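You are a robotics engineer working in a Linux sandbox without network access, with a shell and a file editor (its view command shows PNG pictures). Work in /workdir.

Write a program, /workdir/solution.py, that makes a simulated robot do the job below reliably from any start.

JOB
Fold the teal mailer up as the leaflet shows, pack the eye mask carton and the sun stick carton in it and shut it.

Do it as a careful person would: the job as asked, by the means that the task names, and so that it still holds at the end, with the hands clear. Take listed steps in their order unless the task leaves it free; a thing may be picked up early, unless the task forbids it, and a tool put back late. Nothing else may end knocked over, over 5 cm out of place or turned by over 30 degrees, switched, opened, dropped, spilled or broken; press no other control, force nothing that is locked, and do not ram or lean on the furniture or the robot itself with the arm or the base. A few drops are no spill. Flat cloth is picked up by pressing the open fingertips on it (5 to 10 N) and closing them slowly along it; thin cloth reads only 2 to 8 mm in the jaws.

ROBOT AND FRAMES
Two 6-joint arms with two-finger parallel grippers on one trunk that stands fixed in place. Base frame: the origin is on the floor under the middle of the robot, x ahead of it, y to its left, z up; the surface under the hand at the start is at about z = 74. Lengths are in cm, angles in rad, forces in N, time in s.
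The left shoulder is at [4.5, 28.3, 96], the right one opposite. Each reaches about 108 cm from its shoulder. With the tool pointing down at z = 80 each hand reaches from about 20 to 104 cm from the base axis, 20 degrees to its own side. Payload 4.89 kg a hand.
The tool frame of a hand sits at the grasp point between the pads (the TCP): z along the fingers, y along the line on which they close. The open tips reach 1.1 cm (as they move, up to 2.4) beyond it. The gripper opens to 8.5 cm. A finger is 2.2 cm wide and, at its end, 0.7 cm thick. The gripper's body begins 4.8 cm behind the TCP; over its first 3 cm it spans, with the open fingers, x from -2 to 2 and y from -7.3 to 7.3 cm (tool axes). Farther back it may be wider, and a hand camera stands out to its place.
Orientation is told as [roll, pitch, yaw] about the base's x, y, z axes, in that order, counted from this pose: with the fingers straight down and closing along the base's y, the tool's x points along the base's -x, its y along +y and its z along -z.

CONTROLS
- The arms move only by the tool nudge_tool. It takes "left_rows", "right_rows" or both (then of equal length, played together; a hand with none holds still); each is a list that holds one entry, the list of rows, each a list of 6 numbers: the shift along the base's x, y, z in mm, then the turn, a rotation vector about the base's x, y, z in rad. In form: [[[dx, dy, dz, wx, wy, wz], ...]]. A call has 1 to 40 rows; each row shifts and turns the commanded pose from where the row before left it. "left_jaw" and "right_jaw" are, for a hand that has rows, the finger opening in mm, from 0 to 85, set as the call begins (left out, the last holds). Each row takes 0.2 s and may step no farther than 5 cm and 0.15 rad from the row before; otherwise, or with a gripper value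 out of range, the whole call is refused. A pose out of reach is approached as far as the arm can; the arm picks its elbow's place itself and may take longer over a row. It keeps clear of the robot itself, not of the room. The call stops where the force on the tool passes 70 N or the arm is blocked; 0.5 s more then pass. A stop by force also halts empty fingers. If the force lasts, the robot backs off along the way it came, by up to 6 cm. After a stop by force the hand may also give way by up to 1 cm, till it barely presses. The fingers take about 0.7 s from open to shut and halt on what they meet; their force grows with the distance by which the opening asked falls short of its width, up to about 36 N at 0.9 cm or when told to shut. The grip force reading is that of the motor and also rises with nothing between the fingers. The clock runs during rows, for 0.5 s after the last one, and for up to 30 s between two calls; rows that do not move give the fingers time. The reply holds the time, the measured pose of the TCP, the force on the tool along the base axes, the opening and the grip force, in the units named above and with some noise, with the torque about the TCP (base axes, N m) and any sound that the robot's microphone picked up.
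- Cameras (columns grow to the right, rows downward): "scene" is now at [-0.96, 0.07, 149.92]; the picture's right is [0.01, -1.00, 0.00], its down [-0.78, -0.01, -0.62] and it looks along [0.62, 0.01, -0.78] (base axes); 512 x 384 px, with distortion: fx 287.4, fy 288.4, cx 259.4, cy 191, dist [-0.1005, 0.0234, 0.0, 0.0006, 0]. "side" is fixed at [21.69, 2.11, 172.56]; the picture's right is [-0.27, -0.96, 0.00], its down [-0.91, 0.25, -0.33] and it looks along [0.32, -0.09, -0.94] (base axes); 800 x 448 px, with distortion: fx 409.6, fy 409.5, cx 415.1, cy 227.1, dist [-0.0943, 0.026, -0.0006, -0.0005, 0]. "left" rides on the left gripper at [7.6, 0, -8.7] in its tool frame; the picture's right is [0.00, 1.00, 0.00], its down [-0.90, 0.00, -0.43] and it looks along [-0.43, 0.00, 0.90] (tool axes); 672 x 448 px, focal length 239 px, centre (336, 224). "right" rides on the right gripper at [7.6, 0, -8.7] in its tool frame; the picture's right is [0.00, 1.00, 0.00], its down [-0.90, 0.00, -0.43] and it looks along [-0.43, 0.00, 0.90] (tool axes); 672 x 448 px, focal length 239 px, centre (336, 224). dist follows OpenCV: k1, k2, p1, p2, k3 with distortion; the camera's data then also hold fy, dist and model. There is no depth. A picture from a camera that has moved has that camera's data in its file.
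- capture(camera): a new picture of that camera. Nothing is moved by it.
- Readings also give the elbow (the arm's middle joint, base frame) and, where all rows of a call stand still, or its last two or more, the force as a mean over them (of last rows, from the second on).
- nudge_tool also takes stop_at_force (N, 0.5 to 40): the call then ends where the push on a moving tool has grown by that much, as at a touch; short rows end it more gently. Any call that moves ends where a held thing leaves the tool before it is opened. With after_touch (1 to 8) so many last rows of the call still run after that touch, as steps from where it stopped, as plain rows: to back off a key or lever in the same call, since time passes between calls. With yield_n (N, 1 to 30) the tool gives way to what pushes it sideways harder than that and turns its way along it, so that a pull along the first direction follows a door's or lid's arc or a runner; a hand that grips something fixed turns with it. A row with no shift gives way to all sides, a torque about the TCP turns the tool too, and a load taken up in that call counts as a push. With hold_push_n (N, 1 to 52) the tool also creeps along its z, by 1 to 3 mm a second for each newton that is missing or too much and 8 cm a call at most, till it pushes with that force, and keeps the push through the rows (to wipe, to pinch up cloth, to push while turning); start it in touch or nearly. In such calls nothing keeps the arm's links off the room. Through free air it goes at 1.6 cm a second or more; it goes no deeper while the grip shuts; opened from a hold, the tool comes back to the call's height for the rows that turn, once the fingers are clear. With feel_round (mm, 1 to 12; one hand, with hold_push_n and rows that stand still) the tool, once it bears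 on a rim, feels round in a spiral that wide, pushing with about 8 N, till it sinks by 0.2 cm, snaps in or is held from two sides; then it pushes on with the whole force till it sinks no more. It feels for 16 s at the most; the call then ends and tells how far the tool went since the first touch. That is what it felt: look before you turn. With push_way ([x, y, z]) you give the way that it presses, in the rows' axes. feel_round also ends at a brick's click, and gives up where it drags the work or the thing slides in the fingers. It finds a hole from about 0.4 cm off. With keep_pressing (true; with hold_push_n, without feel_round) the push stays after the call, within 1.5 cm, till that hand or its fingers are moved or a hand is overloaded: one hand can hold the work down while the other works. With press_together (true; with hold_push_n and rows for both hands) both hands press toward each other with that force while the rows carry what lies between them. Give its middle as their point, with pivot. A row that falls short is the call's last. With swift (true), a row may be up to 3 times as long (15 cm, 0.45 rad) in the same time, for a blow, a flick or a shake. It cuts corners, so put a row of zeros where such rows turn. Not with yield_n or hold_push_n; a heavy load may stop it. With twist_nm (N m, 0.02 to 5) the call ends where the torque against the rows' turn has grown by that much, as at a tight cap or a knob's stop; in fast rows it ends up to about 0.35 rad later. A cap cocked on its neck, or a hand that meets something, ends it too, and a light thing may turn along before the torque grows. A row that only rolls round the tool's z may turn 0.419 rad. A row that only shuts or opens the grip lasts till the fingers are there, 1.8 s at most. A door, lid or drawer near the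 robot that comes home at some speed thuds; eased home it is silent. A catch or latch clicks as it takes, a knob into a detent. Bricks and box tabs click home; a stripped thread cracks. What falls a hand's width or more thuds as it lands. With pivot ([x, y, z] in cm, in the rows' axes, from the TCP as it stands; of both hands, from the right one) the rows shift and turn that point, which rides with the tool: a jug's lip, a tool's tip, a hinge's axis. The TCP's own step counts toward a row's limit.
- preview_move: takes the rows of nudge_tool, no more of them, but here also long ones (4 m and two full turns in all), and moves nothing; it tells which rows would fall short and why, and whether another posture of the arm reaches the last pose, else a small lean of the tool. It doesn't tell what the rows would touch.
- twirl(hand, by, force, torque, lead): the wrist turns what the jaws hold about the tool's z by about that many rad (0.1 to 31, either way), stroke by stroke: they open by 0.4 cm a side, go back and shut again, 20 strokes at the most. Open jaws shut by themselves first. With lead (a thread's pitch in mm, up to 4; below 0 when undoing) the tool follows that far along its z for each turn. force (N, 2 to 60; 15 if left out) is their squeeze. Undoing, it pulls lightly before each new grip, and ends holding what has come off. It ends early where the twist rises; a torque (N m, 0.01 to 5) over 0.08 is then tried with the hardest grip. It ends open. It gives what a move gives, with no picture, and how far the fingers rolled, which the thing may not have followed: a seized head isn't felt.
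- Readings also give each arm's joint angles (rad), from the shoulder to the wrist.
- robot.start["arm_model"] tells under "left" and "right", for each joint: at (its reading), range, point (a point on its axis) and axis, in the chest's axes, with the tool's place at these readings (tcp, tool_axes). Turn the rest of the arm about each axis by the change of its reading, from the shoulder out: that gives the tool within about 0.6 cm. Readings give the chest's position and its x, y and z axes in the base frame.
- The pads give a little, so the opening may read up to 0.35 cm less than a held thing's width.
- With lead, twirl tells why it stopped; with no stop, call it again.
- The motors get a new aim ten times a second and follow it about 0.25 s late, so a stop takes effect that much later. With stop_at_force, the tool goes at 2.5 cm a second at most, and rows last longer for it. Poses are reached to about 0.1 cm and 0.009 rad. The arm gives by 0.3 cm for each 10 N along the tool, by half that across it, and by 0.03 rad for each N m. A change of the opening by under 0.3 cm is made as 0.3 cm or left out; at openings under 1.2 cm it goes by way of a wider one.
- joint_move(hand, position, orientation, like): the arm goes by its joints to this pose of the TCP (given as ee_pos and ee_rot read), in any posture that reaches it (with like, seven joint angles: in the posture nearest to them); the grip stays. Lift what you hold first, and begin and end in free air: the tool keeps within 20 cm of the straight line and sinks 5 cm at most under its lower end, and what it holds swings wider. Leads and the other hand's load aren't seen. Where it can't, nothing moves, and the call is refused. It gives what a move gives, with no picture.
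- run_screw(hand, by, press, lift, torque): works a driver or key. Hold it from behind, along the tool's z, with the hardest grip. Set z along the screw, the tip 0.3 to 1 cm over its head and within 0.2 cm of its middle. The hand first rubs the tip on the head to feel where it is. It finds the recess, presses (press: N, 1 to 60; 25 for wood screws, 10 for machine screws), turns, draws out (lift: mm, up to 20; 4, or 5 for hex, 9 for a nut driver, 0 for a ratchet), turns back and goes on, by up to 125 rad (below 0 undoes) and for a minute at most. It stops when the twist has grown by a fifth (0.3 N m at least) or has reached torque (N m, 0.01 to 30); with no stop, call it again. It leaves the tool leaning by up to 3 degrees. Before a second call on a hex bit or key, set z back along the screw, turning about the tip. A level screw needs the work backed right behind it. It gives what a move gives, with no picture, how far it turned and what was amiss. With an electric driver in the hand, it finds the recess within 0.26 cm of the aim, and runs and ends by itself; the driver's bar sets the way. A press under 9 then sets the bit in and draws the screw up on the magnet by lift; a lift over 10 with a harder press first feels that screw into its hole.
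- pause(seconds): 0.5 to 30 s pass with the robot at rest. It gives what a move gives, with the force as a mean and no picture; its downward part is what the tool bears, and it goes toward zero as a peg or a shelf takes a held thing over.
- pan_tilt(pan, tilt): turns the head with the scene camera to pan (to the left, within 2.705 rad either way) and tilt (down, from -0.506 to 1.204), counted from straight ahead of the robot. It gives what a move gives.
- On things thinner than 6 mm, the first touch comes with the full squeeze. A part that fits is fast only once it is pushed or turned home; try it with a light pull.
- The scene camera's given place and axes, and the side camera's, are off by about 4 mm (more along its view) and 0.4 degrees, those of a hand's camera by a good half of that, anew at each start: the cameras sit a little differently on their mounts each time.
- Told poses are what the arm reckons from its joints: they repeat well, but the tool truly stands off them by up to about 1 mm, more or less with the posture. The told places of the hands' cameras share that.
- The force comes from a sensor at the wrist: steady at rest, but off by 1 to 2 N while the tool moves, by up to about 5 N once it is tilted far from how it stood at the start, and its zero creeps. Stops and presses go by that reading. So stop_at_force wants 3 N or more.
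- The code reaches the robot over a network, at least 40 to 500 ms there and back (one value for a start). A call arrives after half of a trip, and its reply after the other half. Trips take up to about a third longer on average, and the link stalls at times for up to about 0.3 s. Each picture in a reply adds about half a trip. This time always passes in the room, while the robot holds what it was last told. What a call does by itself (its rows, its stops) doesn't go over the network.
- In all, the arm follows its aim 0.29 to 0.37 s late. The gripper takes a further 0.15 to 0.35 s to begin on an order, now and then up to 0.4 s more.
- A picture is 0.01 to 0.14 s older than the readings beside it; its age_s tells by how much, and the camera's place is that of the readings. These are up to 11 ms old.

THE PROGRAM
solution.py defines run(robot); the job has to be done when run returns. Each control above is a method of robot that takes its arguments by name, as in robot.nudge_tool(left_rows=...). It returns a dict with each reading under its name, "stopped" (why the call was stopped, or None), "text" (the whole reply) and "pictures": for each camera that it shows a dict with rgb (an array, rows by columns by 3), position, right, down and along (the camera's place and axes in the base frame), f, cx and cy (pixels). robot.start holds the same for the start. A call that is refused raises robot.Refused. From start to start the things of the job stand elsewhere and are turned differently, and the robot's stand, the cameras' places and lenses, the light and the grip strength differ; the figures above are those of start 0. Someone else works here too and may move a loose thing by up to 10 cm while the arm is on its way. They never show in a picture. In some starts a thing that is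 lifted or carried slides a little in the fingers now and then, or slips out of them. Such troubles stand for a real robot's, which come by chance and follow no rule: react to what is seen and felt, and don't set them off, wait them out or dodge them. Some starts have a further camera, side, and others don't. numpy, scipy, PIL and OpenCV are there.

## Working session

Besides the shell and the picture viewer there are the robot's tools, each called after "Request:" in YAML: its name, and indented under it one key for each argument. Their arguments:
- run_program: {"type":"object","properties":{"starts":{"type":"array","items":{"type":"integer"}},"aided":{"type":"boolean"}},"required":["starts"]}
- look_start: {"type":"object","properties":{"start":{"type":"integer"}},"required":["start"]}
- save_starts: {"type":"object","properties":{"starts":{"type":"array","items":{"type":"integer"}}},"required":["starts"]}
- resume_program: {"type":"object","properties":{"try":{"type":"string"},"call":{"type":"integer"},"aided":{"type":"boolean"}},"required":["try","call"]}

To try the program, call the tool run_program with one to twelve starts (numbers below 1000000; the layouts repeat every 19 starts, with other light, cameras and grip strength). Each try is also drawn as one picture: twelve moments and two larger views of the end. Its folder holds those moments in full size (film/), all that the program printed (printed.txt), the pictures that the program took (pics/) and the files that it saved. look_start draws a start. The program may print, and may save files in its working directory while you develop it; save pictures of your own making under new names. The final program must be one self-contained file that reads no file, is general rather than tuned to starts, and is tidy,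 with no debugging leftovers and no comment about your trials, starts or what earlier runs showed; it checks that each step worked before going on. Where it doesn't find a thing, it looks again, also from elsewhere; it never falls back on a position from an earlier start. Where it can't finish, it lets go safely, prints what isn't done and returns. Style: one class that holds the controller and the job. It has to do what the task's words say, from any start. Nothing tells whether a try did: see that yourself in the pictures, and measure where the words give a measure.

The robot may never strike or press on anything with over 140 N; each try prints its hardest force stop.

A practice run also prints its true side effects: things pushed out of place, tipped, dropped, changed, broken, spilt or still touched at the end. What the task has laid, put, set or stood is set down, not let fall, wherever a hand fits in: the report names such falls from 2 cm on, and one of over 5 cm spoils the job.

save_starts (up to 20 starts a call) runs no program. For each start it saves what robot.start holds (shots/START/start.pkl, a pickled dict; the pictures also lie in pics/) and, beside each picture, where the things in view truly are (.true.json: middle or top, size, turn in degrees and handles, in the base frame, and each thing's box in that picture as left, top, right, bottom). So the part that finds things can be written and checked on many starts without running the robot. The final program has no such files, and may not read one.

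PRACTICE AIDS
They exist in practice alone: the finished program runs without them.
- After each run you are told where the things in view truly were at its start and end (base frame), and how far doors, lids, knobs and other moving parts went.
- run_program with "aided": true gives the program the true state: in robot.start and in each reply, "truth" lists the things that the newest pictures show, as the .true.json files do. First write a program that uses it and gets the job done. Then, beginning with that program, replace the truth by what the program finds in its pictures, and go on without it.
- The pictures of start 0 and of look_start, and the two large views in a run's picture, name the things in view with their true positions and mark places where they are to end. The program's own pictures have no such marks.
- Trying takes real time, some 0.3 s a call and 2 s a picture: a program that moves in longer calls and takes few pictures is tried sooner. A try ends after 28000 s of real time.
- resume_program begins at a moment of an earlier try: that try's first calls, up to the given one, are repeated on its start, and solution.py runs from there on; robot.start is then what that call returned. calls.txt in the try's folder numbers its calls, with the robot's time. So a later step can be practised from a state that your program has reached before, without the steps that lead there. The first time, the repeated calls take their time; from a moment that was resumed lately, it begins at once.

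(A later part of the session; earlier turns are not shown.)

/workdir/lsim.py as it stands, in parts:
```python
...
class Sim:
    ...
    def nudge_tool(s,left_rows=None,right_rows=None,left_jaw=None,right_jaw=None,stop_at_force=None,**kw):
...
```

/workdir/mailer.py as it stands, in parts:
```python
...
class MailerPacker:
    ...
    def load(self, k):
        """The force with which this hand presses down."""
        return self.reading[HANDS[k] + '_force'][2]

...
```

```bash
cd /workdir && tail -n 9 runs/044_start50/log.txt | cut -c1-220; awk '$1>95' runs/044_start50/trace.txt | head -n 45 | cut -c1-200
```

```text
[72 t143] locate 1 mis 0.00 (54.7 0.2 73.98 -89.1) err -0.02 0.08 -0.1 B=81/80 F=80/78
[72 t143] == 2 crease the front and back walls Fmax 28 9
[88 t182] locate 1 mis 0.00 (54.8 0.2 73.98 -89.1) err -0.03 0.10 -0.1 B=75/74 F=75/72
[88 t182] == 3 fold the left ears in Fmax 3 29
[108 t230] locate 1 mis 0.01 (54.9 0.1 73.98 -89.1) err -0.04 0.00 -0.1 B=81/80 F=84/81
[108 t230] == 4 fold the right ears in Fmax 29 3
   call 141 STOP stopped in row 2 (right hand): the held thing left the tool; the commanded pose is now the measured one
[157 t320] == 5 roll the side walls in Fmax 10 20
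Stopped: the right wall did not click home. Not done: roll the side walls in; fold the wings and the tuck flap; pack the eye mask carton; pack the sun stick carton; shut the lid
96 t207 L788 l(-3.0 0.7 0.5)F(-2 -4 28)w0.0 r(7.0 -2.8 2.2)F(2 2 1)w0.0 | box 0.1 0.0 0 t0 F=75 RFe=148
97 t211 L789 l(-3.0 0.7 0.5)F(-2 -3 28)w0.0 | box 0.1 0.1 0 t0 
98 t213 L790 l(-3.0 0.7 0.5)F(-2 -3 27)w0.0 r(15.3 -2.9 4.2)F(0 1 -0)w0.0 | box 0.1 0.1 0 t0 F=73 RFe=85
99 t215 L793 l(-3.0 0.7 0.5)F(-1 -4 27)w0.0 r(8.5 -8.0 3.8)F(1 1 0)w0.0 | box 0.1 0.1 0 t0 
100 t218 L794 l(-3.0 0.8 0.5)F(-2 -3 28)w0.0 r(14.4 -7.5 4.2)F(1 1 -0)w0.0 | box 0.2 0.1 0 t0 F=81
101 t220 L793 l(-3.0 0.8 0.5)F(-2 -4 27)w0.0 r(10.8 10.7 9.7)F(1 1 0)w0.0 | box 0.2 0.1 0 t0 
102 t223 L794 l(-3.0 0.8 0.5)F(-2 -3 28)w0.0 r(16.8 9.5 10.3)F(1 1 0)w0.0 | box 0.2 0.1 0 t0 B=80
103 t224 L795 l(-3.0 0.8 0.5)F(0 -4 28)w0.0 r(20.7 9.6 15.4)F(1 1 0)w0.0 | box 0.2 0.1 0 t0 
104 t226 L796 l(-18.0 -2.9 14.0)F(1 0 -1)w0.0 | box 0.1 0.1 0 t0 
105 t229 L448 l(-16.9 3.8 27.6)F(-1 -0 -0)w0.0 r(17.1 7.3 27.6)F(-0 -0 -0)w0.0 | box 0.1 0.1 0 t0 
106 t230 L265 | box 0.1 0.1 0 t0 
109 t233 L801 l(-9.0 -0.5 7.1)F(-0 1 0)w3.2 | box 0.0 0.0 0 t0 
110 t234 L802 l(-9.0 0.1 1.6)F(-0 0 -0)w3.2 | box 0.0 0.0 0 t0 
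111 t236 L805 l(-9.0 0.1 1.6)F(-0 0 -0)w0.3 | box 0.2 0.0 0 t0 LFe=87 LBe=87
112 t237 L806 l(-9.0 0.1 1.6)F(-0 0 -0)w0.3 | box 0.2 0.0 0 t0 
113 t238 L817 l(-9.0 0.1 1.6)F(0 -0 -1)w0.3 | box 0.2 0.1 0 t0 
114 t239 L834 l(-9.0 0.1 1.6)F(-0 -0 2)w0.3 | box 0.2 0.1 0 t0 
115 t240 L834 l(-8.9 0.1 1.6)F(-0 -2 9)w0.3 | box 0.2 0.1 0 t0 
116 t241 L834 l(-8.9 0.1 1.4)F(-0 -2 10)w0.3 | box 0.2 0.1 0 t0 F=82 LFe=89 LBe=89
117 t242 L834 l(-8.9 0.1 1.1)F(0 -2 9)w0.3 | box 0.2 0.1 0 t0 F=87 B=86
118 t243 L835 l(-8.9 0.1 1.1)F(1 -1 6)w0.3 | box 0.2 0.1 0 t0 
119 t247 L859 l(-8.9 0.1 1.1)F(1 -1 6)w0.3 r(24.7 -3.4 1.4)F(1 1 1)w0.0 | box 0.2 0.1 0 t0 
120 t251 L860 l(-9.0 0.2 1.0)F(0 -0 6)w0.3 r(15.4 -3.4 8.3)F(2 1 -1)w0.0 | box 0.1 -0.0 0 t1 Ro=54 Rt=8 Ri=6
121 t254 L861 l(-9.0 0.2 1.0)F(-0 0 6)w0.3 r(14.0 -0.4 9.4)F(1 0 -0)w0.0 | box 0.1 0.1 0 t0 Ro=64 Rt=6 Ri=5
122 t256 L862 l(-9.0 0.2 1.0)F(0 0 6)w0.3 r(12.3 -0.3 9.1)F(2 1 0)w4.0 | box 0.1 0.1 0 t1 Ro=82 RFe=88 RBe=88
123 t258 L863 l(-9.0 0.2 1.0)F(1 0 6)w0.3 r(8.1 -0.3 5.3)F(1 1 2)w4.0 | box 0.1 0.1 0 t0 Ro=90 Rt=84 Ri=11 RBe=90
124 t260 L865 l(-9.0 0.2 1.0)F(0 0 5)w0.3 r(8.2 -0.4 1.8)F(-1 -0 2)w4.0 | box 0.1 0.1 0 t0 Rt=99 Ri=49
125 t262 L867 l(-9.0 0.2 1.0)F(-0 0 5)w0.3 r(8.2 -0.4 1.9)F(2 -1 -0)w2.6 | box 0.0 0.1 0 t0 Ri=58
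126 t264 L867 l(-9.0 0.2 1.0)F(0 0 5)w0.3 r(8.6 -0.4 2.0)F(1 -0 1)w2.1 | box 0.1 0.1 0 t0 Rt=89 Ri=75
127 t266 L867 l(-8.9 0.1 1.0)F(2 0 4)w0.3 r(8.9 -0.4 2.0)F(-3 -0 0)w1.8 | box 0.3 0.1 0 t0 LFe=87 LBe=87 Rt=81 Ri=87
128 t268 L868 l(-8.9 0.1 1.0)F(2 1 4)w0.3 r(8.9 -0.4 2.0)F(-0 -4 16)w1.8 | box 0.3 0.1 0 t0 
129 t270 L869 l(-8.9 0.1 1.0)F(1 -0 5)w0.3 r(8.9 -0.4 2.0)F(-1 -1 0)w3.1 | box 0.3 0.1 0 t0 Ro=88 Rt=79 Ri=81
130 t271 L870 l(-9.0 0.1 1.0)F(1 -0 5)w0.3 r(9.1 -0.9 8.1)F(0 0 -0)w3.0 | box 0.3 0.1 0 t0 Ro=50 Rt=55 Ri=48 RFe=85 RBe=86
131 t273 L871 l(-9.0 0.2 1.0)F(-0 2 4)w0.3 r(9.2 -1.0 7.4)F(3 -2 4)w1.5 | box 0.1 0.1 0 t0 LFe=89 LBe=89 Ro=44 Rt=64 Ri=39
132 t274 L872 l(-9.0 0.2 1.0)F(-1 3 4)w0.3 r(9.2 -1.0 5.9)F(5 -3 4)w1.5 | box -0.1 0.1 0 t0 LFe=91 LBe=91 Ro=33 Rt=85 Ri=37
133 t275 L873 l(-9.0 0.2 1.0)F(-2 3 3)w0.3 r(9.0 -1.0 8.6)F(2 -2 1)w0.8 | box -0.1 0.1 0 t0 Ro=47 Rt=56 Ri=35
134 t277 L876 l(-9.0 0.2 1.0)F(-1 1 4)w0.3 r(8.3 -0.4 8.0)F(0 -0 0)w4.0 | box 0.0 0.1 1 t0 Rt=55 Ri=40
135 t280 L865 l(-9.1 0.2 0.9)F(-5 2 2)w0.5 r(8.3 -0.3 2.2)F(4 1 6)w5.9 | box -1.2 0.0 0 t0 F=88 B=88 LFe=105 LBe=105 Ro=45 Rt=78 Ri=43 RFe=110 RBe=109
136 t281 L867 l(-9.1 0.2 0.9)F(-5 2 3)w0.5 r(8.2 -0.4 2.3)F(4 0 4)w5.7 | box -1.2 -0.1 0 t0 
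137 t283 L867 l(-9.1 0.2 0.9)F(-3 2 3)w0.5 r(8.6 -0.4 2.3)F(1 -1 6)w5.6 | box -1.2 -0.1 0 t0 Ro=42 Rt=75 Ri=47 RFe=87 RBe=88
138 t285 L867 l(-9.1 0.2 0.9)F(-3 2 3)w0.5 r(9.0 -0.4 2.3)F(1 -2 5)w5.5 | box -1.1 -0.0 0 t0 Ro=37 RFe=85 RBe=81
139 t286 L868 l(-9.1 0.2 0.9)F(-3 1 3)w0.5 r(9.1 -0.4 1.6)F(2 -0 5)w5.6 | box -1.1 -0.0 0 t0 Ri=48 RBe=84
140 t293 L869 l(-9.1 0.1 0.9)F(-3 2 3)w0.5 r(9.1 -0.4 1.8)F(2 -1 4)w5.6 | box -1.1 -0.0 0 t0 
141 t294 L870 r(9.1 -0.9 8.2)F(0 -0 -0)w3.1 | box -1.0 -0.3 -2 t0 Ro=50 Rt=48 Ri=37 STOP
142 t295 L870 l(-9.0 0.1 0.9)F(-0 0 3)w0.4 r(8.9 -0.9 8.0)F(0 -0 -0)w3.0 | box -1.0 -0.3 -2 t0 LBe=104
```

```bash
cd /workdir && for s in 19 30 34 24 39 40 47 51 52 54; do echo "--- $s"; grep -E " L(867|868|869|870|871|872) " runs/044_start$s/trace.txt | awk 'NR%8!=1' | cut -c1-170 | sed 's/ t[0-9]* L/ L/' ; done | head -n 150
```

```text
--- 19
136 L867 l(-8.9 0.2 1.1)F(1 0 5)w0.3 r(8.6 -0.5 2.0)F(-2 -0 1)w2.2 | box 0.1 0.1 0 t0 Rt=90 Ri=73
137 L867 l(-9.0 0.2 1.1)F(0 0 5)w0.3 r(9.2 -0.4 2.1)F(2 -1 3)w0.9 | box 0.2 0.1 0 t0 Rt=72 Ri=108
138 L868 l(-8.9 0.2 1.1)F(0 1 5)w0.3 r(9.2 -0.4 1.6)F(3 -1 8)w0.9 | box 0.1 0.1 0 t0 Rt=81 Ri=100 click
139 L869 l(-8.9 0.2 1.1)F(0 1 5)w0.3 r(9.2 -0.4 1.6)F(0 -0 0)w3.0 | box 0.1 0.1 0 t0 
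140 L870 l(-8.9 0.2 1.1)F(0 1 5)w0.3 r(9.1 -0.9 8.1)F(0 -0 -1)w3.0 | box 0.1 0.1 0 t0 
141 L871 l(-8.9 0.2 1.1)F(1 1 5)w0.3 r(9.1 -0.9 7.3)F(-0 -0 1)w0.0 | box 0.1 0.1 0 t0 
142 L872 l(-8.9 0.2 1.1)F(0 1 5)w0.3 r(9.0 -0.9 6.3)F(0 -1 11)w0.0 | box 0.1 0.1 0 t0 Rt=90 Ri=89
159 L867 l(-8.6 -0.2 2.0)F(3 1 1)w2.1 r(8.9 -1.7 3.0)F(-2 -1 5)w0.9 | box -0.2 0.2 0 t0 Lt=89 Li=75
160 L867 l(-9.1 -0.2 2.0)F(-0 1 4)w0.9 r(8.9 -1.8 3.0)F(-1 -1 6)w0.9 | box -0.1 0.2 0 t0 Lt=72 Li=108
161 L868 l(-9.1 -0.2 1.5)F(-0 -0 8)w0.9 r(8.9 -1.8 3.0)F(-1 -0 4)w0.9 | box -0.1 0.2 0 t0 Lt=82 Li=98 click
162 L869 l(-9.1 -0.2 1.5)F(0 0 1)w3.0 r(9.0 -1.8 3.0)F(-1 -1 5)w0.9 | box -0.1 0.2 0 t0 
163 L870 l(-9.1 -0.7 8.1)F(0 0 -0)w3.0 r(9.0 -1.8 3.0)F(-0 -1 6)w0.9 | box -0.1 0.2 0 t0 
164 L871 l(-9.1 -0.8 7.3)F(0 -0 1)w0.0 r(9.0 -1.7 3.0)F(-1 -0 6)w0.9 | box -0.1 0.2 0 t0 
165 L872 l(-9.0 -0.7 6.2)F(-1 -2 13)w0.0 r(9.0 -1.7 3.0)F(-0 -0 5)w0.9 | box -0.1 0.2 0 t0 Lt=89 Li=91
--- 30
124 L867 l(-9.0 0.2 1.1)F(0 0 4)w0.3 r(8.5 -0.3 2.0)F(-2 -0 1)w2.1 | box -0.0 0.2 0 t0 Rt=88 Ri=78
125 L867 l(-9.0 0.1 1.1)F(0 -1 5)w0.3 r(9.1 -0.4 2.0)F(3 -1 3)w1.0 | box 0.1 0.1 0 t0 Rt=72 Ri=108
126 L868 l(-9.0 0.2 1.1)F(0 -0 4)w0.3 r(9.1 -0.4 1.6)F(4 -1 11)w1.0 | box 0.1 0.1 0 t0 Rt=80 Ri=100 click
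127 L869 l(-9.0 0.2 1.1)F(0 -1 4)w0.3 r(9.1 -0.4 1.5)F(-0 -1 0)w3.0 | box 0.1 0.1 0 t0 
128 L870 l(-9.0 0.2 1.1)F(-0 -1 4)w0.3 r(9.0 -0.9 8.0)F(-0 -1 -1)w3.0 | box 0.1 0.1 0 t0 
129 L871 l(-9.0 0.2 1.1)F(0 -1 4)w0.3 r(8.9 -0.9 7.2)F(0 -1 1)w0.0 | box 0.1 0.1 0 t0 
130 L872 l(-9.0 0.2 1.1)F(1 -0 4)w0.3 r(8.9 -0.9 6.2)F(-0 -2 13)w0.0 | box 0.1 0.1 0 t0 Rt=93 Ri=86
147 L867 l(-8.6 -0.3 2.0)F(2 -0 1)w2.1 r(8.9 -1.7 2.9)F(-1 -2 5)w1.0 | box -0.1 0.2 0 t0 Lt=89 Li=76
148 L867 l(-9.2 -0.3 2.0)F(-1 -0 2)w1.0 r(8.9 -1.7 2.9)F(-2 -1 5)w1.0 | box -0.2 0.2 0 t0 Lt=72 Li=108
149 L868 l(-9.2 -0.3 1.7)F(-3 -1 9)w1.0 r(8.9 -1.6 2.9)F(-2 -1 5)w1.0 | box -0.2 0.2 0 t0 Lt=80 Li=100 click
150 L869 l(-9.2 -0.3 1.7)F(0 0 0)w3.0 r(8.9 -1.6 2.9)F(-1 -1 5)w1.0 | box -0.1 0.2 0 t0 
151 L870 l(-9.1 -0.8 8.0)F(-0 0 -0)w3.0 r(8.9 -1.6 2.9)F(-1 -1 5)w1.0 | box -0.1 0.2 0 t0 
152 L871 l(-9.1 -0.8 7.3)F(-1 0 1)w0.0 r(8.9 -1.6 2.9)F(-1 -1 6)w1.0 | box -0.1 0.2 0 t0 
153 L872 l(-9.0 -0.8 6.2)F(-0 -2 13)w0.0 r(8.9 -1.6 2.9)F(-1 -1 5)w1.0 | box -0.1 0.2 0 t0 Lt=89 Li=90
--- 34
115 L867 l(-8.9 0.1 0.9)F(-1 0 5)w0.3 r(8.6 -0.3 2.0)F(-1 0 -0)w2.1 | box 0.1 0.0 -0 t0 Rt=89 Ri=75
116 L867 l(-8.9 0.1 0.9)F(-0 1 4)w0.3 r(9.1 -0.3 2.0)F(0 -1 2)w0.9 | box 0.1 0.0 -0 t0 Rt=70 Ri=110
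117 L868 l(-8.9 0.1 0.9)F(-1 1 4)w0.3 r(9.1 -0.3 1.9)F(3 -3 14)w1.0 | box 0.1 0.0 -0 t0 Rt=80 Ri=100 click
118 L869 l(-8.9 0.1 0.9)F(-0 1 4)w0.3 r(9.1 -0.4 1.9)F(0 1 -1)w3.0 | box 0.1 0.0 -0 t0 
119 L870 l(-8.9 0.1 0.9)F(-1 1 3)w0.3 r(9.0 -0.9 8.0)F(-1 0 -2)w3.0 | box 0.1 0.0 -0 t0 
120 L871 l(-8.9 0.1 0.9)F(-1 1 4)w0.3 r(9.0 -0.8 7.3)F(-1 0 -1)w0.0 | box 0.1 0.0 -0 t0 
121 L872 l(-8.9 0.1 0.9)F(-0 1 4)w0.3 r(8.9 -0.9 6.2)F(-0 -1 9)w0.0 | box 0.1 0.0 -0 t0 Rt=88 Ri=92
138 L867 l(-8.6 -0.3 1.9)F(0 0 1)w2.1 r(8.9 -1.6 3.0)F(1 -0 4)w1.0 | box -0.1 0.0 -0 t0 Lt=87 Li=79
139 L867 l(-9.1 -0.3 1.9)F(-2 0 0)w1.0 r(8.9 -1.6 3.0)F(1 0 4)w1.0 | box -0.1 0.0 -0 t0 Lt=71 Li=109
140 L868 l(-9.1 -0.3 1.6)F(-5 -1 9)w1.0 r(8.9 -1.6 3.0)F(1 1 4)w1.0 | box -0.1 0.0 -0 t0 Lt=80 Li=100 click
141 L869 l(-9.1 -0.3 1.6)F(0 0 0)w3.0 r(8.9 -1.6 3.0)F(0 -0 4)w1.0 | box -0.1 0.0 -0 t0 
142 L870 l(-9.0 -0.9 8.0)F(-0 0 0)w3.0 r(8.9 -1.6 3.0)F(0 0 4)w1.0 | box -0.1 0.0 -0 t0 
143 L871 l(-9.0 -0.9 7.2)F(-0 1 0)w0.0 r(8.9 -1.6 3.0)F(-0 0 4)w1.0 | box -0.1 0.0 -0 t0 
144 L872 l(-9.0 -0.9 6.2)F(-1 -1 12)w0.0 r(8.9 -1.6 3.0)F(0 0 4)w1.0 | box -0.1 0.0 -0 t0 Lt=91 Li=88
--- 24
125 L867 l(-9.0 0.1 1.1)F(-1 -1 3)w0.3 r(8.6 -0.5 2.1)F(2 -0 2)w2.0 | box 0.0 0.1 -0 t0 Rt=86 Ri=80
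126 L867 r(9.1 -0.4 2.1)F(-0 -1 3)w1.0 | box 0.0 0.1 1 t0 Rt=71 Ri=109
127 L868 r(9.1 -0.4 1.9)F(1 -3 14)w1.0 | box 0.0 0.1 1 t0 Rt=81 Ri=99 click
128 L869 l(-9.0 0.1 1.1)F(-1 -1 3)w0.3 r(9.1 -0.4 1.9)F(-0 -0 0)w3.0 | box 0.0 0.1 -0 t0 
129 L870 r(9.0 -0.9 8.2)F(0 -0 -0)w3.0 | box -0.1 0.1 -0 t0 
130 L871 r(9.0 -0.9 7.4)F(-0 -1 0)w0.0 | box -0.1 0.1 -0 t0 
131 L872 r(9.0 -0.9 6.3)F(0 -2 9)w0.0 | box -0.1 0.1 -0 t0 Rt=85 Ri=94
148 L867 l(-8.7 -0.4 1.9)F(-3 -0 1)w1.8 r(9.0 -1.8 3.0)F(-0 -0 4)w1.0 | box -0.1 0.1 -0 t0 Lt=81 Li=88
149 L867 l(-9.1 -0.5 2.0)F(0 -2 2)w1.0 r(9.0 -1.8 3.0)F(-1 -1 4)w1.0 | box -0.1 0.1 -0 t0 Lt=71 Li=109
150 L868 l(-9.1 -0.4 1.9)F(-2 -3 13)w1.0 r(9.0 -1.8 3.0)F(0 -1 4)w1.0 | box -0.1 0.1 -0 t0 Lt=81 Li=100 click
151 L869 l(-9.1 -0.5 1.9)F(-0 -0 -1)w3.0 r(9.0 -1.8 3.0)F(-0 -1 4)w1.0 | box -0.1 0.1 -0 t0 
152 L870 l(-9.1 -0.9 8.0)F(-1 -1 -2)w3.0 r(9.0 -1.8 3.0)F(0 -0 4)w1.0 | box -0.1 0.1 -0 t0 
153 L871 l(-9.1 -1.0 7.2)F(-0 -1 -1)w0.0 r(9.0 -1.8 3.0)F(-0 -1 4)w1.0 | box -0.1 0.1 -0 t0 
154 L872 l(-9.0 -0.9 6.3)F(-1 -3 12)w0.0 r(9.0 -1.8 3.0)F(-0 -0 4)w1.0 | box -0.1 0.1 -0 t0 Lt=88 Li=91
--- 39
114 L867 l(-9.0 0.1 1.2)F(-0 -0 5)w0.3 r(8.6 -0.4 1.9)F(2 -0 4)w1.9 | box 0.1 0.1 1 t0 Rt=84 Ri=83
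115 L867 l(-9.0 0.2 1.2)F(-1 -0 6)w0.3 r(9.0 -0.4 2.0)F(0 -0 4)w1.0 | box -0.0 0.1 1 t0 Rt=73 Ri=107
116 L868 l(-9.0 0.2 1.2)F(-1 1 5)w0.3 r(9.0 -0.4 1.8)F(2 -4 19)w1.0 | box -0.0 0.1 1 t0 Rt=80 Ri=100 click
117 L869 l(-9.0 0.2 1.2)F(-1 -0 6)w0.3 r(9.0 -0.4 1.8)F(0 0 1)w3.0 | box -0.0 0.1 -0 t0 Ri=98
118 L870 l(-9.0 0.2 1.1)F(-1 -1 6)w0.3 r(9.0 -1.0 7.9)F(0 0 1)w3.0 | box -0.0 0.1 -0 t0 
119 L871 l(-9.0 0.2 1.1)F(-1 0 5)w0.3 r(9.0 -1.0 7.1)F(-0 0 1)w0.0 | box -0.0 0.1 -0 t0 
120 L872 l(-9.0 0.1 1.1)F(-1 0 5)w0.3 r(8.9 -1.0 6.2)F(0 -2 13)w0.0 | box -0.0 0.1 -0 t0 Rt=89 Ri=90
137 L867 l(-8.6 -0.5 2.0)F(1 -0 2)w1.9 r(9.0 -1.7 2.9)F(-1 1 6)w1.0 | box -0.1 0.3 -0 t0 Lt=83 Li=83
138 L867 l(-9.2 -0.5 2.0)F(1 -0 4)w0.9 r(8.9 -1.7 2.9)F(-2 0 6)w1.0 | box -0.1 0.2 -0 t0 Lt=74 Li=107
139 L868 l(-9.2 -0.5 2.0)F(-1 -3 18)w0.9 r(8.9 -1.8 2.9)F(-2 1 6)w1.0 | box -0.1 0.2 -0 t0 
140 L869 l(-9.2 -0.6 2.0)F(-0 -0 1)w3.0 r(8.9 -1.7 2.9)F(-1 0 6)w1.0 | box -0.1 0.2 -0 t0 Lt=77 Li=102
141 L870 l(-9.1 -1.1 8.0)F(-0 -0 0)w3.0 r(8.9 -1.8 2.9)F(-1 0 6)w1.0 | box -0.1 0.2 -0 t0 
142 L871 l(-9.1 -1.0 7.2)F(-0 -0 1)w0.0 r(8.9 -1.8 2.9)F(-1 0 6)w1.0 | box -0.1 0.2 -0 t0 
143 L872 l(-9.1 -1.0 6.3)F(-1 -3 14)w0.0 r(8.9 -1.8 2.9)F(-1 1 6)w1.0 | box -0.1 0.2 -0 t0 Lt=89 Li=90 click
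--- 40
113 L867 r(8.5 -0.3 1.9)F(2 0 0)w2.0 | box 0.1 0.0 1 t0 Rt=86 Ri=80 STOP
114 L867 l(-9.0 0.2 1.3)F(-2 2 4)w0.3 r(8.5 -0.3 1.9)F(1 -1 0)w2.0 | box -0.0 0.0 1 t0 Ri=81
115 L867 l(-8.9 0.1 1.3)F(-1 1 4)w0.3 r(9.1 -0.3 2.0)F(1 -0 2)w1.0 | box 0.1 0.0 1 t0 Rt=72 Ri=108
116 L868 l(-9.0 0.1 1.3)F(-1 1 4)w0.3 r(9.1 -0.3 1.7)F(1 -1 12)w1.0 | box 0.1 -0.1 1 t0 Rt=81 Ri=100 click
117 L869 l(-9.0 0.1 1.3)F(-2 0 4)w0.3 r(9.1 -0.3 1.6)F(0 -0 -0)w3.0 | box 0.1 -0.1 1 t0 
118 L870 l(-8.9 0.1 1.3)F(-2 -1 4)w0.3 r(9.0 -0.8 8.0)F(1 0 -0)w3.0 | box 0.1 -0.1 1 t0 
119 L871 l(-8.9 0.1 1.3)F(-1 -1 5)w0.3 r(9.0 -0.8 7.2)F(-0 0 -0)w0.0 | box 0.1 -0.1 1 t0 
136 L867 l(-8.1 -0.3 1.9)F(-3 -1 -0)w2.7 r(8.9 -1.6 2.9)F(2 -1 4)w1.0 | box -0.0 0.0 0 t0 Li=57
137 L867 l(-8.6 -0.3 1.9)F(-1 -1 1)w2.1 r(8.9 -1.6 2.9)F(-0 -0 4)w1.0 | box -0.1 0.0 0 t0 Lt=88 Li=76
138 L867 l(-9.1 -0.3 2.0)F(-2 -0 2)w0.9 r(8.9 -1.6 2.9)F(-0 -1 4)w1.0 | box -0.1 0.0 0 t0 Lt=72 Li=108
139 L868 l(-9.1 -0.3 1.6)F(-1 -1 9)w1.0 r(8.9 -1.6 2.9)F(-0 0 4)w1.0 | box -0.1 0.0 0 t0 Lt=82 Li=98 click
140 L869 l(-9.1 -0.3 1.6)F(-1 -1 -0)w3.0 r(8.9 -1.6 2.9)F(0 -0 4)w1.0 | box -0.1 0.0 0 t0 
141 L870 l(-9.0 -0.8 8.0)F(-1 -0 -1)w3.0 r(8.9 -1.6 2.9)F(0 -0 4)w1.0 | box -0.1 0.0 0 t0 
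142 L871 l(-9.0 -0.8 7.2)F(-0 -1 0)w0.0 r(8.9 -1.6 2.9)F(0 -0 4)w1.0 | box -0.0 0.0 0 t0 
--- 47
114 L867 l(-8.9 0.2 1.0)F(1 -1 4)w0.3 r(8.6 -0.4 2.1)F(-0 -0 1)w2.0 | box 0.1 0.0 1 t0 Rt=85 Ri=81
115 L867 l(-8.9 0.2 1.0)F(1 -1 4)w0.3 r(9.1 -0.5 2.1)F(-0 1 2)w1.0 | box 0.1 0.0 1 t0 Rt=73 Ri=107
116 L868 l(-8.9 0.2 1.0)F(1 1 3)w0.3 r(9.1 -0.5 2.1)F(2 -4 19)w1.0 | box 0.1 0.0 1 t0 
117 L869 l(-8.9 0.2 1.0)F(0 -0 4)w0.3 r(9.1 -0.5 2.1)F(-0 0 0)w3.0 | box 0.1 0.0 1 t0 Rt=77 Ri=102
118 L870 l(-8.9 0.2 1.0)F(0 -1 4)w0.3 r(9.1 -1.0 8.1)F(1 0 -1)w3.0 | box 0.1 0.0 1 t0 
119 L871 l(-8.9 0.2 1.0)F(0 -1 4)w0.3 r(9.1 -1.0 7.3)F(1 -0 0)w0.0 | box 0.1 0.0 1 t0 
120 L872 l(-8.9 0.2 1.0)F(1 0 4)w0.3 r(9.1 -1.0 6.3)F(1 -2 8)w0.0 | box 0.1 0.0 1 t0 Rt=84 Ri=96 click
137 L867 l(-8.5 -0.3 2.0)F(3 0 1)w1.9 r(9.0 -1.8 3.1)F(-1 -1 4)w1.0 | box -0.0 0.1 0 t0 Lt=83 Li=84
138 L867 l(-9.0 -0.3 2.1)F(4 0 2)w1.0 r(9.0 -1.8 3.1)F(-1 -0 5)w1.0 | box -0.0 0.1 0 t0 Lt=72 Li=108
139 L868 l(-9.0 -0.3 1.7)F(3 -1 10)w1.0 r(9.0 -1.8 3.1)F(-1 -0 5)w1.0 | box -0.0 0.1 0 t0 Lt=81 Li=100 click
140 L869 l(-9.0 -0.3 1.7)F(0 -1 -0)w3.0 r(9.0 -1.8 3.1)F(-0 -1 5)w1.0 | box -0.0 0.1 0 t0 
141 L870 l(-9.1 -0.8 8.0)F(-1 0 -0)w3.0 r(9.0 -1.8 3.1)F(0 -1 5)w1.0 | box -0.0 0.1 0 t0 
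142 L871 l(-9.1 -0.8 7.2)F(-0 -0 -0)w0.0 r(9.0 -1.8 3.1)F(-0 -1 5)w1.0 | box -0.0 0.1 0 t0 
143 L872 l(-8.9 -0.8 6.3)F(-0 -3 11)w0.0 r(9.0 -1.8 3.1)F(-0 -0 4)w1.0 | box -0.0 0.1 0 t0 Lt=86 Li=93
--- 51
124 L867 l(-8.9 0.1 1.0)F(1 -1 5)w0.3 r(8.6 -0.3 1.9)F(-0 1 1)w2.0 | box 0.1 0.0 -0 t0 Rt=86 Ri=80
125 L867 l(-8.9 0.1 0.9)F(1 -0 5)w0.3 r(9.1 -0.3 1.9)F(2 -0 2)w0.9 | box 0.1 0.0 -0 t0 Rt=72 Ri=109
126 L868 l(-8.9 0.1 0.9)F(1 0 5)w0.3 r(9.1 -0.2 1.7)F(3 -2 12)w1.0 | box 0.1 0.0 -0 t0 Rt=81 Ri=100 click
127 L869 l(-8.9 0.1 0.9)F(1 -0 5)w0.3 r(9.1 -0.3 1.6)F(0 -0 0)w3.0 | box 0.1 0.0 -0 t0 
128 L870 l(-8.9 0.1 0.9)F(0 0 5)w0.3 r(9.0 -0.8 8.0)F(0 -0 -0)w3.0 | box 0.1 0.0 -0 t0 
129 L871 l(-8.9 0.1 0.9)F(1 -0 5)w0.3 r(9.0 -0.8 7.1)F(0 0 0)w0.0 | box 0.1 0.0 -0 t0 
130 L872 l(-8.9 0.1 0.9)F(1 -0 5)w0.3 r(9.0 -0.8 6.3)F(0 -2 14)w0.0 | box 0.1 0.0 -0 t0 Rt=91 Ri=88
147 L867 l(-8.6 -0.4 2.0)F(4 -1 0)w2.1 r(8.9 -1.5 2.9)F(-2 0 5)w1.0 | box -0.1 0.0 -0 t0 Lt=88 Li=78
148 L867 l(-9.1 -0.4 2.0)F(2 -0 3)w1.0 r(8.9 -1.5 2.9)F(-2 -0 5)w1.0 | box -0.1 0.0 -0 t0 Lt=71 Li=109
149 L868 l(-9.1 -0.3 1.6)F(1 -1 12)w1.0 r(8.9 -1.5 2.9)F(-2 0 5)w1.0 | box -0.1 0.0 -0 t0 Lt=80 Li=100 click
150 L869 l(-9.1 -0.4 1.6)F(1 -1 0)w3.0 r(9.0 -1.5 2.9)F(-1 -0 5)w1.0 | box -0.1 0.0 -0 t0 
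151 L870 l(-9.0 -1.0 8.0)F(1 -1 0)w3.0 r(9.0 -1.5 2.9)F(-1 -0 6)w1.0 | box -0.1 0.0 -0 t0 
152 L871 l(-9.0 -0.9 7.2)F(1 -1 0)w0.0 r(9.0 -1.5 2.9)F(-1 -0 6)w1.0 | box -0.1 0.0 -0 t0 
153 L872 l(-9.0 -0.9 6.2)F(1 -2 12)w0.0 r(9.0 -1.5 2.9)F(-1 -0 5)w1.0 | box 0.0 0.0 -0 t0 Lt=89 Li=90
--- 52
114 L867 l(-9.0 0.1 1.2)F(-1 -2 5)w0.3 r(8.6 -0.4 2.0)F(1 -1 -0)w2.0 | box 0.1 -0.0 1 t0 Rt=85 Ri=81
115 L867 l(-9.0 0.2 1.2)F(0 -0 5)w0.3 r(9.1 -0.4 2.0)F(0 -0 1)w0.9 | box 0.0 -0.0 0 t0 Rt=71 Ri=109
116 L868 l(-9.0 0.2 1.2)F(0 -0 5)w0.3 r(9.1 -0.4 1.6)F(0 -1 10)w0.9 | box 0.0 -0.0 0 t0 Rt=81 Ri=100 click
117 L869 l(-9.0 0.2 1.2)F(0 -0 5)w0.3 r(9.1 -0.4 1.6)F(-1 -1 -1)w3.0 | box 0.0 -0.0 0 t0 
118 L870 l(-9.0 0.2 1.2)F(-0 -0 5)w0.3 r(9.0 -1.0 8.0)F(-0 -1 -1)w3.0 | box 0.0 -0.0 0 t0 
119 L871 l(-9.0 0.2 1.2)F(0 -0 5)w0.3 r(9.1 -0.9 7.2)F(-0 -1 -1)w0.0 | box 0.0 -0.0 0 t0 
120 L872 l(-9.0 0.2 1.2)F(1 -0 4)w0.3 r(9.0 -0.9 6.2)F(-0 -3 10)w0.0 | box 0.0 -0.0 0 t0 Rt=87 Ri=93
137 L867 l(-8.6 -0.3 2.0)F(1 0 1)w2.0 | box -0.0 0.1 0 t0 Lt=84 Li=82
138 L867 l(-9.1 -0.3 2.0)F(4 -2 3)w0.9 | box -0.1 -0.0 0 t0 Lt=72 Li=108
139 L868 l(-9.1 -0.3 1.6)F(2 -1 9)w0.9 | box -0.1 -0.0 0 t0 Lt=81 Li=99 click
140 L869 l(-9.1 -0.3 1.6)F(1 0 0)w3.0 | box -0.1 -0.0 0 t0 
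141 L870 l(-9.1 -0.8 8.0)F(0 0 0)w3.0 | box -0.1 -0.0 0 t0 
142 L871 l(-9.1 -0.8 7.2)F(0 -0 0)w0.0 | box -0.1 -0.0 0 t0 
143 L872 l(-9.1 -0.8 6.2)F(-0 -1 13)w0.0 | box -0.1 -0.0 0 t0 Lt=88 Li=92
--- 54
125 L867 l(-9.0 0.1 1.1)F(-0 -1 4)w0.3 r(8.5 -0.4 2.0)F(2 -0 1)w1.9 | box -0.0 -0.1 -0 t0 Rt=83 Ri=84
126 L867 l(-9.0 0.1 1.1)F(-0 -1 4)w0.3 r(8.9 -0.4 2.1)F(-1 1 2)w0.9 | box -0.0 -0.1 -0 t0 Rt=72 Ri=108
127 L868 l(-9.0 0.1 1.1)F(-0 -1 4)w0.3 r(8.9 -0.4 1.7)F(1 -1 12)w0.9 | box -0.0 -0.1 -0 t0 Rt=81 Ri=99 click
128 L869 l(-9.0 0.1 1.1)F(-0 -1 4)w0.3 r(8.9 -0.4 1.7)F(0 0 -0)w3.0 | box -0.0 -0.1 -0 t0 
129 L870 l(-9.0 0.1 1.1)F(-0 -1 5)w0.3 r(8.9 -0.9 8.1)F(-0 0 -0)w3.0 | box -0.0 -0.1 -0 t0 
130 L871 l(-9.0 0.1 1.1)F(-0 -1 4)w0.3 r(8.9 -0.9 7.3)F(0 0 0)w0.0 | box -0.0 -0.1 -0 t0 
131 L872 l(-9.0 0.1 1.1)F(-0 -0 4)w0.3 r(8.9 -0.9 6.3)F(1 -2 11)w0.0 | box -0.0 -0.1 -0 t0 Rt=87 Ri=93
148 L867 l(-8.7 -0.4 2.0)F(1 -0 0)w2.0 r(8.9 -1.7 3.0)F(-1 -0 5)w0.9 | box -0.1 -0.1 -0 t0 Lt=84 Li=82
149 L867 l(-9.1 -0.4 2.0)F(2 -1 2)w0.9 r(8.9 -1.7 3.0)F(-2 -1 4)w0.9 | box -0.1 -0.1 -0 t0 Lt=71 Li=109
150 L868 l(-9.2 -0.4 1.9)F(0 -3 13)w0.9 r(8.9 -1.7 3.0)F(-2 0 4)w0.9 | box -0.1 -0.1 -0 t0 Lt=81 Li=99 click
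151 L869 l(-9.2 -0.4 1.9)F(1 0 -1)w3.0 r(8.9 -1.7 3.0)F(-1 -1 5)w0.9 | box -0.1 -0.1 -0 t0 Li=98
152 L870 l(-9.1 -0.8 8.0)F(0 -0 -2)w3.0 r(8.9 -1.7 3.0)F(-1 -1 5)w0.9 | box -0.1 -0.1 -0 t0 
153 L871 l(-9.2 -0.8 7.3)F(0 0 -1)w0.0 r(8.9 -1.7 3.0)F(-1 -1 5)w0.9 | box -0.1 -0.1 -0 t0 
154 L872 l(-9.1 -0.8 6.3)F(-0 -1 10)w0.0 r(8.9 -1.7 3.0)F(-1 -0 5)w0.9 | box -0.1 -0.1 -0 t0 Lt=86 Li=93
```

```bash
cd /workdir && ls runs/044_start50 | head -30; sed -n 122,130p runs/044_start50/calls.txt | cut -c1-300; sed -n 84,90p runs/044_start27/calls.txt | cut -c1-300; for s in 19 30 34 24 39 40 47 50 51 52 54; do echo "--- $s"; grep -E " L(739|752|759|760) " runs/044_start$s/trace.txt | cut -c1-170 | sed 's/ t[0-9]* L/ L/' ; done
```

```text
calls.txt
film
film.png
log.txt
look01.pkl
look02.pkl
look03.pkl
look04.pkl
look05.pkl
look06.pkl
look07.pkl
look08.pkl
look09.pkl
look10.pkl
pics
printed.txt
solution.py
state0.pkl
state1.pkl
state2.pkl
state3.pkl
state4.pkl
trace.txt
122 256.0 s nudge_tool
123 258.5 s nudge_tool
124 260.4 s nudge_tool
125 262.1 s nudge_tool
126 264.5 s nudge_tool
127 266.2 s nudge_tool
128 267.5 s nudge_tool
129 269.8 s nudge_tool
130 271.0 s nudge_tool
84 163.5 s nudge_tool
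85 168.9 s nudge_tool
86 175.7 s pause
87 180.2 s nudge_tool
88 181.0 s nudge_tool
89 183.1 s nudge_tool
90 185.7 s nudge_tool
--- 19
70 L739 l(-2.5 2.3 8.2)F(1 -0 1)w0.0 | box 0.2 0.3 1 t9 
71 L752 l(-16.4 1.7 1.4)F(1 0 2)w4.6 r(15.2 22.3 7.0)F(-1 -0 -2)w0.0 | box 0.1 0.1 1 t0 F=78 B=30
76 L759 l(-16.4 1.7 0.3)F(1 -3 26)w4.9 r(16.7 11.5 16.7)F(-2 -1 -2)w0.0 | box 0.1 0.1 1 t0 B=81 lid=1 LBe=-1 RBe=-1
77 L760 l(-16.4 1.7 9.8)F(1 0 1)w4.6 | box 0.1 0.1 1 t0  STOP
78 L760 l(-16.4 1.6 10.4)F(1 0 1)w4.6 r(16.7 11.7 16.6)F(-1 -1 -2)w0.0 | box 0.1 0.1 1 t0 
--- 30
58 L739 l(-2.5 2.2 8.1)F(0 0 -1)w0.0 | box -0.1 0.6 1 t19 
59 L752 l(-16.4 1.5 1.4)F(0 -0 -0)w4.6 r(15.3 22.3 6.7)F(1 -1 -0)w0.0 | box -0.1 0.2 2 t0 F=78 B=29
64 L759 l(-16.5 1.6 0.3)F(-0 -3 23)w4.9 r(16.9 11.5 16.7)F(0 -2 -1)w0.0 | box -0.1 0.2 1 t0 B=81 lid=1 LBe=-1 RBe=-1
65 L760 l(-16.5 1.5 8.8)F(0 -0 -1)w4.6 | box -0.2 0.2 1 t0  STOP
66 L760 l(-16.5 1.6 10.4)F(0 -0 -1)w4.6 r(16.8 11.6 16.6)F(1 -1 -1)w0.0 | box -0.2 0.2 1 t0 
--- 34
48 L739 l(-2.5 2.3 8.2)F(-0 1 -1)w0.0 | box -0.0 0.3 1 t6 
49 L752 l(-16.5 1.7 1.3)F(0 1 -1)w4.6 r(15.2 22.1 7.0)F(1 -0 -0)w0.0 | box -0.0 0.2 1 t4 F=78 B=30
54 L759 l(-16.5 1.7 0.4)F(-1 -2 20)w4.7 r(16.8 11.4 16.7)F(0 -0 -0)w0.0 | box -0.0 0.1 1 t0 B=80 lid=1 LBe=-1 RBe=-1
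55 L760 l(-16.5 1.6 8.7)F(-1 1 -2)w4.5 | box -0.0 0.1 1 t0  STOP
56 L760 l(-16.4 1.6 10.4)F(-0 1 -1)w4.5 r(16.8 11.6 16.6)F(-0 0 0)w0.0 | box -0.0 0.1 1 t0 
--- 24
58 L739 l(-2.4 2.3 8.2)F(-2 -1 0)w0.0 | box -0.1 1.1 0 t32 
59 L752 l(-16.4 1.7 1.4)F(-2 -1 1)w4.6 r(15.3 22.5 6.7)F(2 0 -1)w0.0 | box -0.1 0.2 0 t3 F=79 B=29
64 L759 l(-16.4 1.7 0.4)F(-2 -4 24)w4.7 r(16.7 11.5 16.8)F(1 0 -1)w0.0 | box -0.1 0.1 0 t0 B=80 lid=1 LBe=-1 RBe=-1
65 L760 l(-16.4 1.7 8.8)F(-2 -1 0)w3.6 | box -0.1 0.1 0 t0  STOP
66 L760 l(-16.4 1.6 10.4)F(-2 -1 0)w4.6 r(16.7 11.6 16.6)F(2 0 -1)w0.0 | box -0.1 0.1 0 t0 
--- 39
48 L739 l(-2.4 2.3 8.1)F(-1 -1 -0)w0.0 | box -0.1 0.5 1 t13 
49 L752 l(-16.4 1.5 1.3)F(-1 -1 0)w4.7 r(15.0 22.3 6.6)F(-0 0 2)w0.0 | box -0.1 0.2 1 t1 F=78 B=30
54 L759 l(-16.4 1.6 0.4)F(-2 -3 25)w4.8 r(16.6 11.4 16.8)F(0 0 2)w0.0 | box -0.1 0.2 1 t0 B=81 lid=1 LBe=-1 RBe=-1
55 L760 l(-16.4 1.5 8.8)F(-0 -0 0)w4.5 | box -0.1 0.2 1 t0  STOP
56 L760 l(-16.5 1.5 10.4)F(-0 -1 0)w4.5 r(16.8 11.6 16.6)F(0 -0 1)w0.0 | box -0.1 0.2 1 t0 
--- 40
47 L739 l(-2.6 2.3 8.2)F(0 -0 -1)w0.0 | box -0.0 0.2 1 t4 
48 L752 l(-16.6 1.6 1.3)F(-0 -1 -0)w4.6 r(15.1 22.1 7.3)F(-1 -1 1)w0.0 | box -0.0 0.2 1 t3 F=78 B=30
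53 L759 l(-16.5 1.6 0.3)F(0 -2 23)w4.8 r(16.7 11.6 16.8)F(-0 0 1)w0.0 | box -0.0 0.2 1 t0 B=81 lid=1 LBe=-1 RBe=-1
54 L760 l(-16.6 1.6 8.8)F(-1 -1 -1)w4.6 | box -0.0 0.2 1 t0  STOP
55 L760 l(-16.5 1.5 10.4)F(-0 -0 -1)w4.6 r(16.8 11.6 16.6)F(-1 0 0)w0.0 | box -0.0 0.2 1 t0 
--- 47
47 L739 l(-2.5 2.3 8.2)F(2 0 -1)w0.0 | box -0.0 0.6 1 t21 
48 L752 l(-16.5 1.6 1.4)F(1 0 -0)w4.6 r(15.3 22.1 7.0)F(3 -0 -0)w0.0 | box -0.0 0.2 1 t1 F=78 B=29
53 L759 l(-16.5 1.7 0.4)F(1 -3 21)w4.8 r(16.8 11.4 16.7)F(2 -1 0)w0.0 | box -0.0 0.1 1 t0 B=81 lid=1 LBe=-1 RBe=-1
54 L760 l(-16.5 1.6 8.7)F(1 0 -0)w4.6 | box -0.0 0.1 1 t0  STOP
55 L760 l(-16.4 1.6 10.5)F(1 0 0)w4.6 r(16.8 11.6 16.6)F(2 -0 -0)w0.0 | box -0.0 0.1 1 t0 
--- 50
60 L739 l(-2.4 2.3 8.1)F(1 -0 -2)w0.0 | box 0.1 1.3 1 t32 
61 L752 l(-16.5 1.6 1.4)F(0 -0 -0)w4.6 r(15.2 22.5 6.7)F(0 2 -0)w0.0 | box -0.0 0.4 1 t2 F=78 B=30
66 L759 l(-16.4 1.7 0.4)F(0 -2 19)w4.8 r(16.6 11.7 16.7)F(0 2 -0)w0.0 | box -0.0 0.4 1 t0 B=80 lid=1 LBe=-1 RBe=-1
67 L760 l(-16.4 1.6 8.8)F(1 0 -1)w4.5 | box -0.0 0.4 1 t0  STOP
68 L760 l(-16.4 1.6 10.4)F(0 0 -2)w4.5 r(16.8 11.5 16.6)F(1 2 -0)w0.0 | box -0.0 0.4 1 t0 
--- 51
58 L739 l(-2.5 2.3 8.2)F(1 -1 -0)w0.0 | box 0.1 0.5 1 t15 
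59 L752 l(-16.5 1.6 1.4)F(1 -1 -0)w4.6 r(15.2 22.5 6.7)F(0 -1 1)w0.0 | box 0.1 0.3 2 t2 F=78 B=29
64 L759 l(-16.4 1.7 0.3)F(1 -2 23)w4.8 r(16.8 11.6 16.8)F(-0 -1 1)w0.0 | box 0.0 0.3 1 t0 B=81 lid=1 LBe=-1 RBe=-1
65 L760 l(-16.4 1.7 8.8)F(1 -1 -1)w4.6 | box 0.0 0.3 2 t0  STOP
66 L760 l(-16.5 1.5 10.4)F(0 -0 -1)w4.6 r(16.7 11.6 16.5)F(-0 -1 1)w0.0 | box 0.0 0.3 2 t0 
--- 52
47 L739 l(-2.5 2.3 8.2)F(-1 -1 -1)w0.0 | box -0.1 0.2 1 t0 
48 L752 l(-16.5 1.5 1.4)F(-0 -1 -0)w4.6 r(15.2 22.2 7.1)F(0 2 2)w0.0 | box -0.1 0.2 1 t0 
53 L759 l(-16.5 1.6 0.3)F(-0 -3 22)w4.7 r(16.7 11.6 16.8)F(-0 3 0)w0.0 | box -0.1 0.2 1 t0 B=80 lid=1 LBe=-1 RBe=-1
54 L760 l(-16.5 1.6 8.8)F(-1 -1 -1)w4.6 | box -0.1 0.2 1 t0  STOP
55 L760 l(-16.5 1.5 10.4)F(-0 -1 -1)w4.6 r(16.8 11.6 16.6)F(-1 2 1)w0.0 | box -0.1 0.2 1 t0 
--- 54
58 L739 l(-2.5 2.3 8.2)F(1 -1 -1)w0.0 | box -0.1 0.8 1 t28 
59 L752 l(-16.5 1.7 1.4)F(1 -0 -0)w4.6 r(15.2 22.2 7.2)F(0 -1 0)w0.0 | box -0.1 0.2 1 t4 F=79 B=30
64 L759 l(-16.4 1.8 0.3)F(1 -3 19)w4.8 r(16.8 11.6 16.7)F(0 -1 0)w0.0 | box -0.1 0.1 1 t0 B=80 lid=1 LBe=-1 RBe=-1
65 L760 l(-16.5 1.7 9.7)F(1 -0 -1)w4.5 | box -0.1 0.1 1 t0  STOP
66 L760 l(-16.4 1.6 10.4)F(1 -1 -1)w4.5 r(16.8 11.6 16.6)F(0 -1 1)w0.0 | box -0.1 0.1 1 t0 
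```

View /workdir/runs/044_start27/film.png

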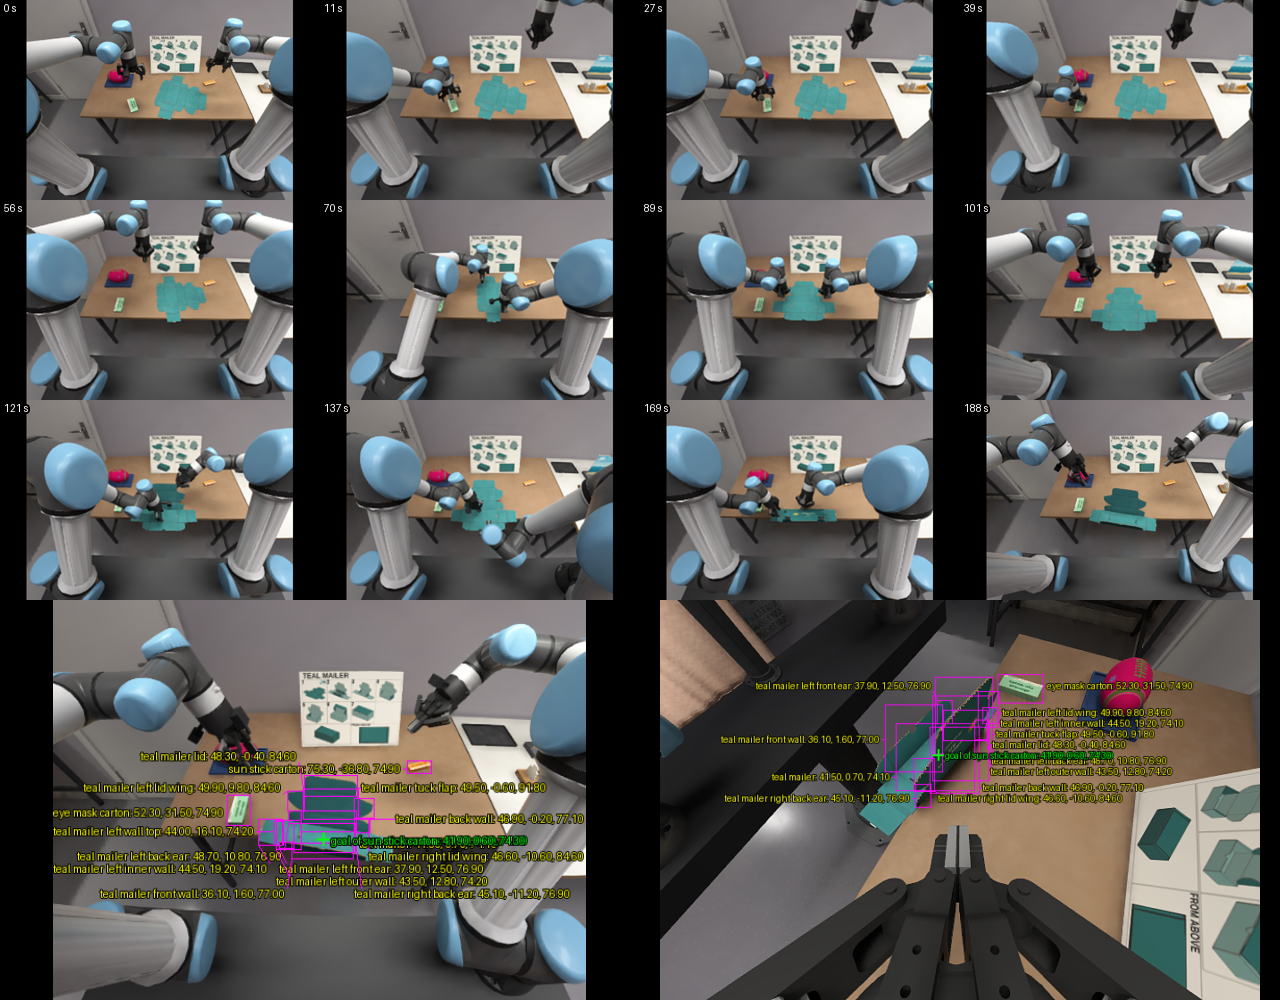

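```bash
cd /workdir && cat > solution.py <<'E'
import sys; sys.path.insert(0,'/workdir')
import numpy as np, math
def show(tag,r,h,names):
    T={t['name']:t for t in r.get('truth',[])}; m=T.get('teal mailer',{})
    print(tag,'t%.1f'%r['clock'],np.round(r[h+'_ee_pos'],2),'F',np.round(r[h+'_force'],0),'w',r[h+'_width'],'g',r[h+'_grip_force'],'box',m.get('centre'),m.get('yaw'),m.get('tilt'),[T.get('teal mailer '+n,{}).get('now') for n in names],(r.get('stopped') or '')[:90],'click' if 'click' in r['text'] else '')
def run(robot):
    if robot.start['clock']<200:
        show('s',robot.start,'left',[])
        for dz in (2,2,2,2,2,5,10,30):
            r=robot.nudge_tool(left_rows=[[[0,0,dz,0,0,0]]]); show(dz,r,'left',[])
    else:
        N=['right outer wall','right wall top','right inner wall']
        show('s',robot.start,'right',N)
        z=[0]*6
        # mailer X is about -y in base; go 0.6 lower, then squeeze
        r=robot.nudge_tool(right_rows=[[[0,0,-6,0,0,0],z]]); show('down',r,'right',N)
        for w,dy in ((26,0),(16,-5),(7,-4.5)):
            r=robot.nudge_tool(right_rows=[[[0,dy,0,0,0,0],z,z,z,z]],right_jaw=w); show(w,r,'right',N)
        if r['right_width']>1.3:
            for i in range(4):
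                r=robot.nudge_tool(right_rows=[[[0,0,0,.04,0,0],z]],pivot=[0,0,-2.4]); show('rock',r,'right',N)
        r=robot.nudge_tool(right_rows=[[[0,0,-2.3,0,0,0]]*3]); show('pull',r,'right',N)
E
python -c "import ast;ast.parse(open('/workdir/solution.py').read())"; python - <<'E'
import pickle,glob
d=pickle.load(open('/workdir/runs/044_start50/look10.pkl','rb')); print(d['T']['teal mailer']); print(d['T']['teal mailer lid'])
E
```

```text
{'name': 'teal mailer', 'centre': [54.9, 0.1, 74.1], 'size': [18.6, 9.8, 0.3], 'yaw': -89.0, 'tilt': 0, 'foot_top_z': [74.0, 74.3]}
{'name': 'teal mailer lid', 'centre': [61.5, 0.2, 84.6], 'moves': 'turns', 'axis': [0.02, -1.0, 0.0], 'pivot': [60.8, 0.2, 80.0], 'now': 1.1, 'shut_open': [90.0, 0.0]}
```

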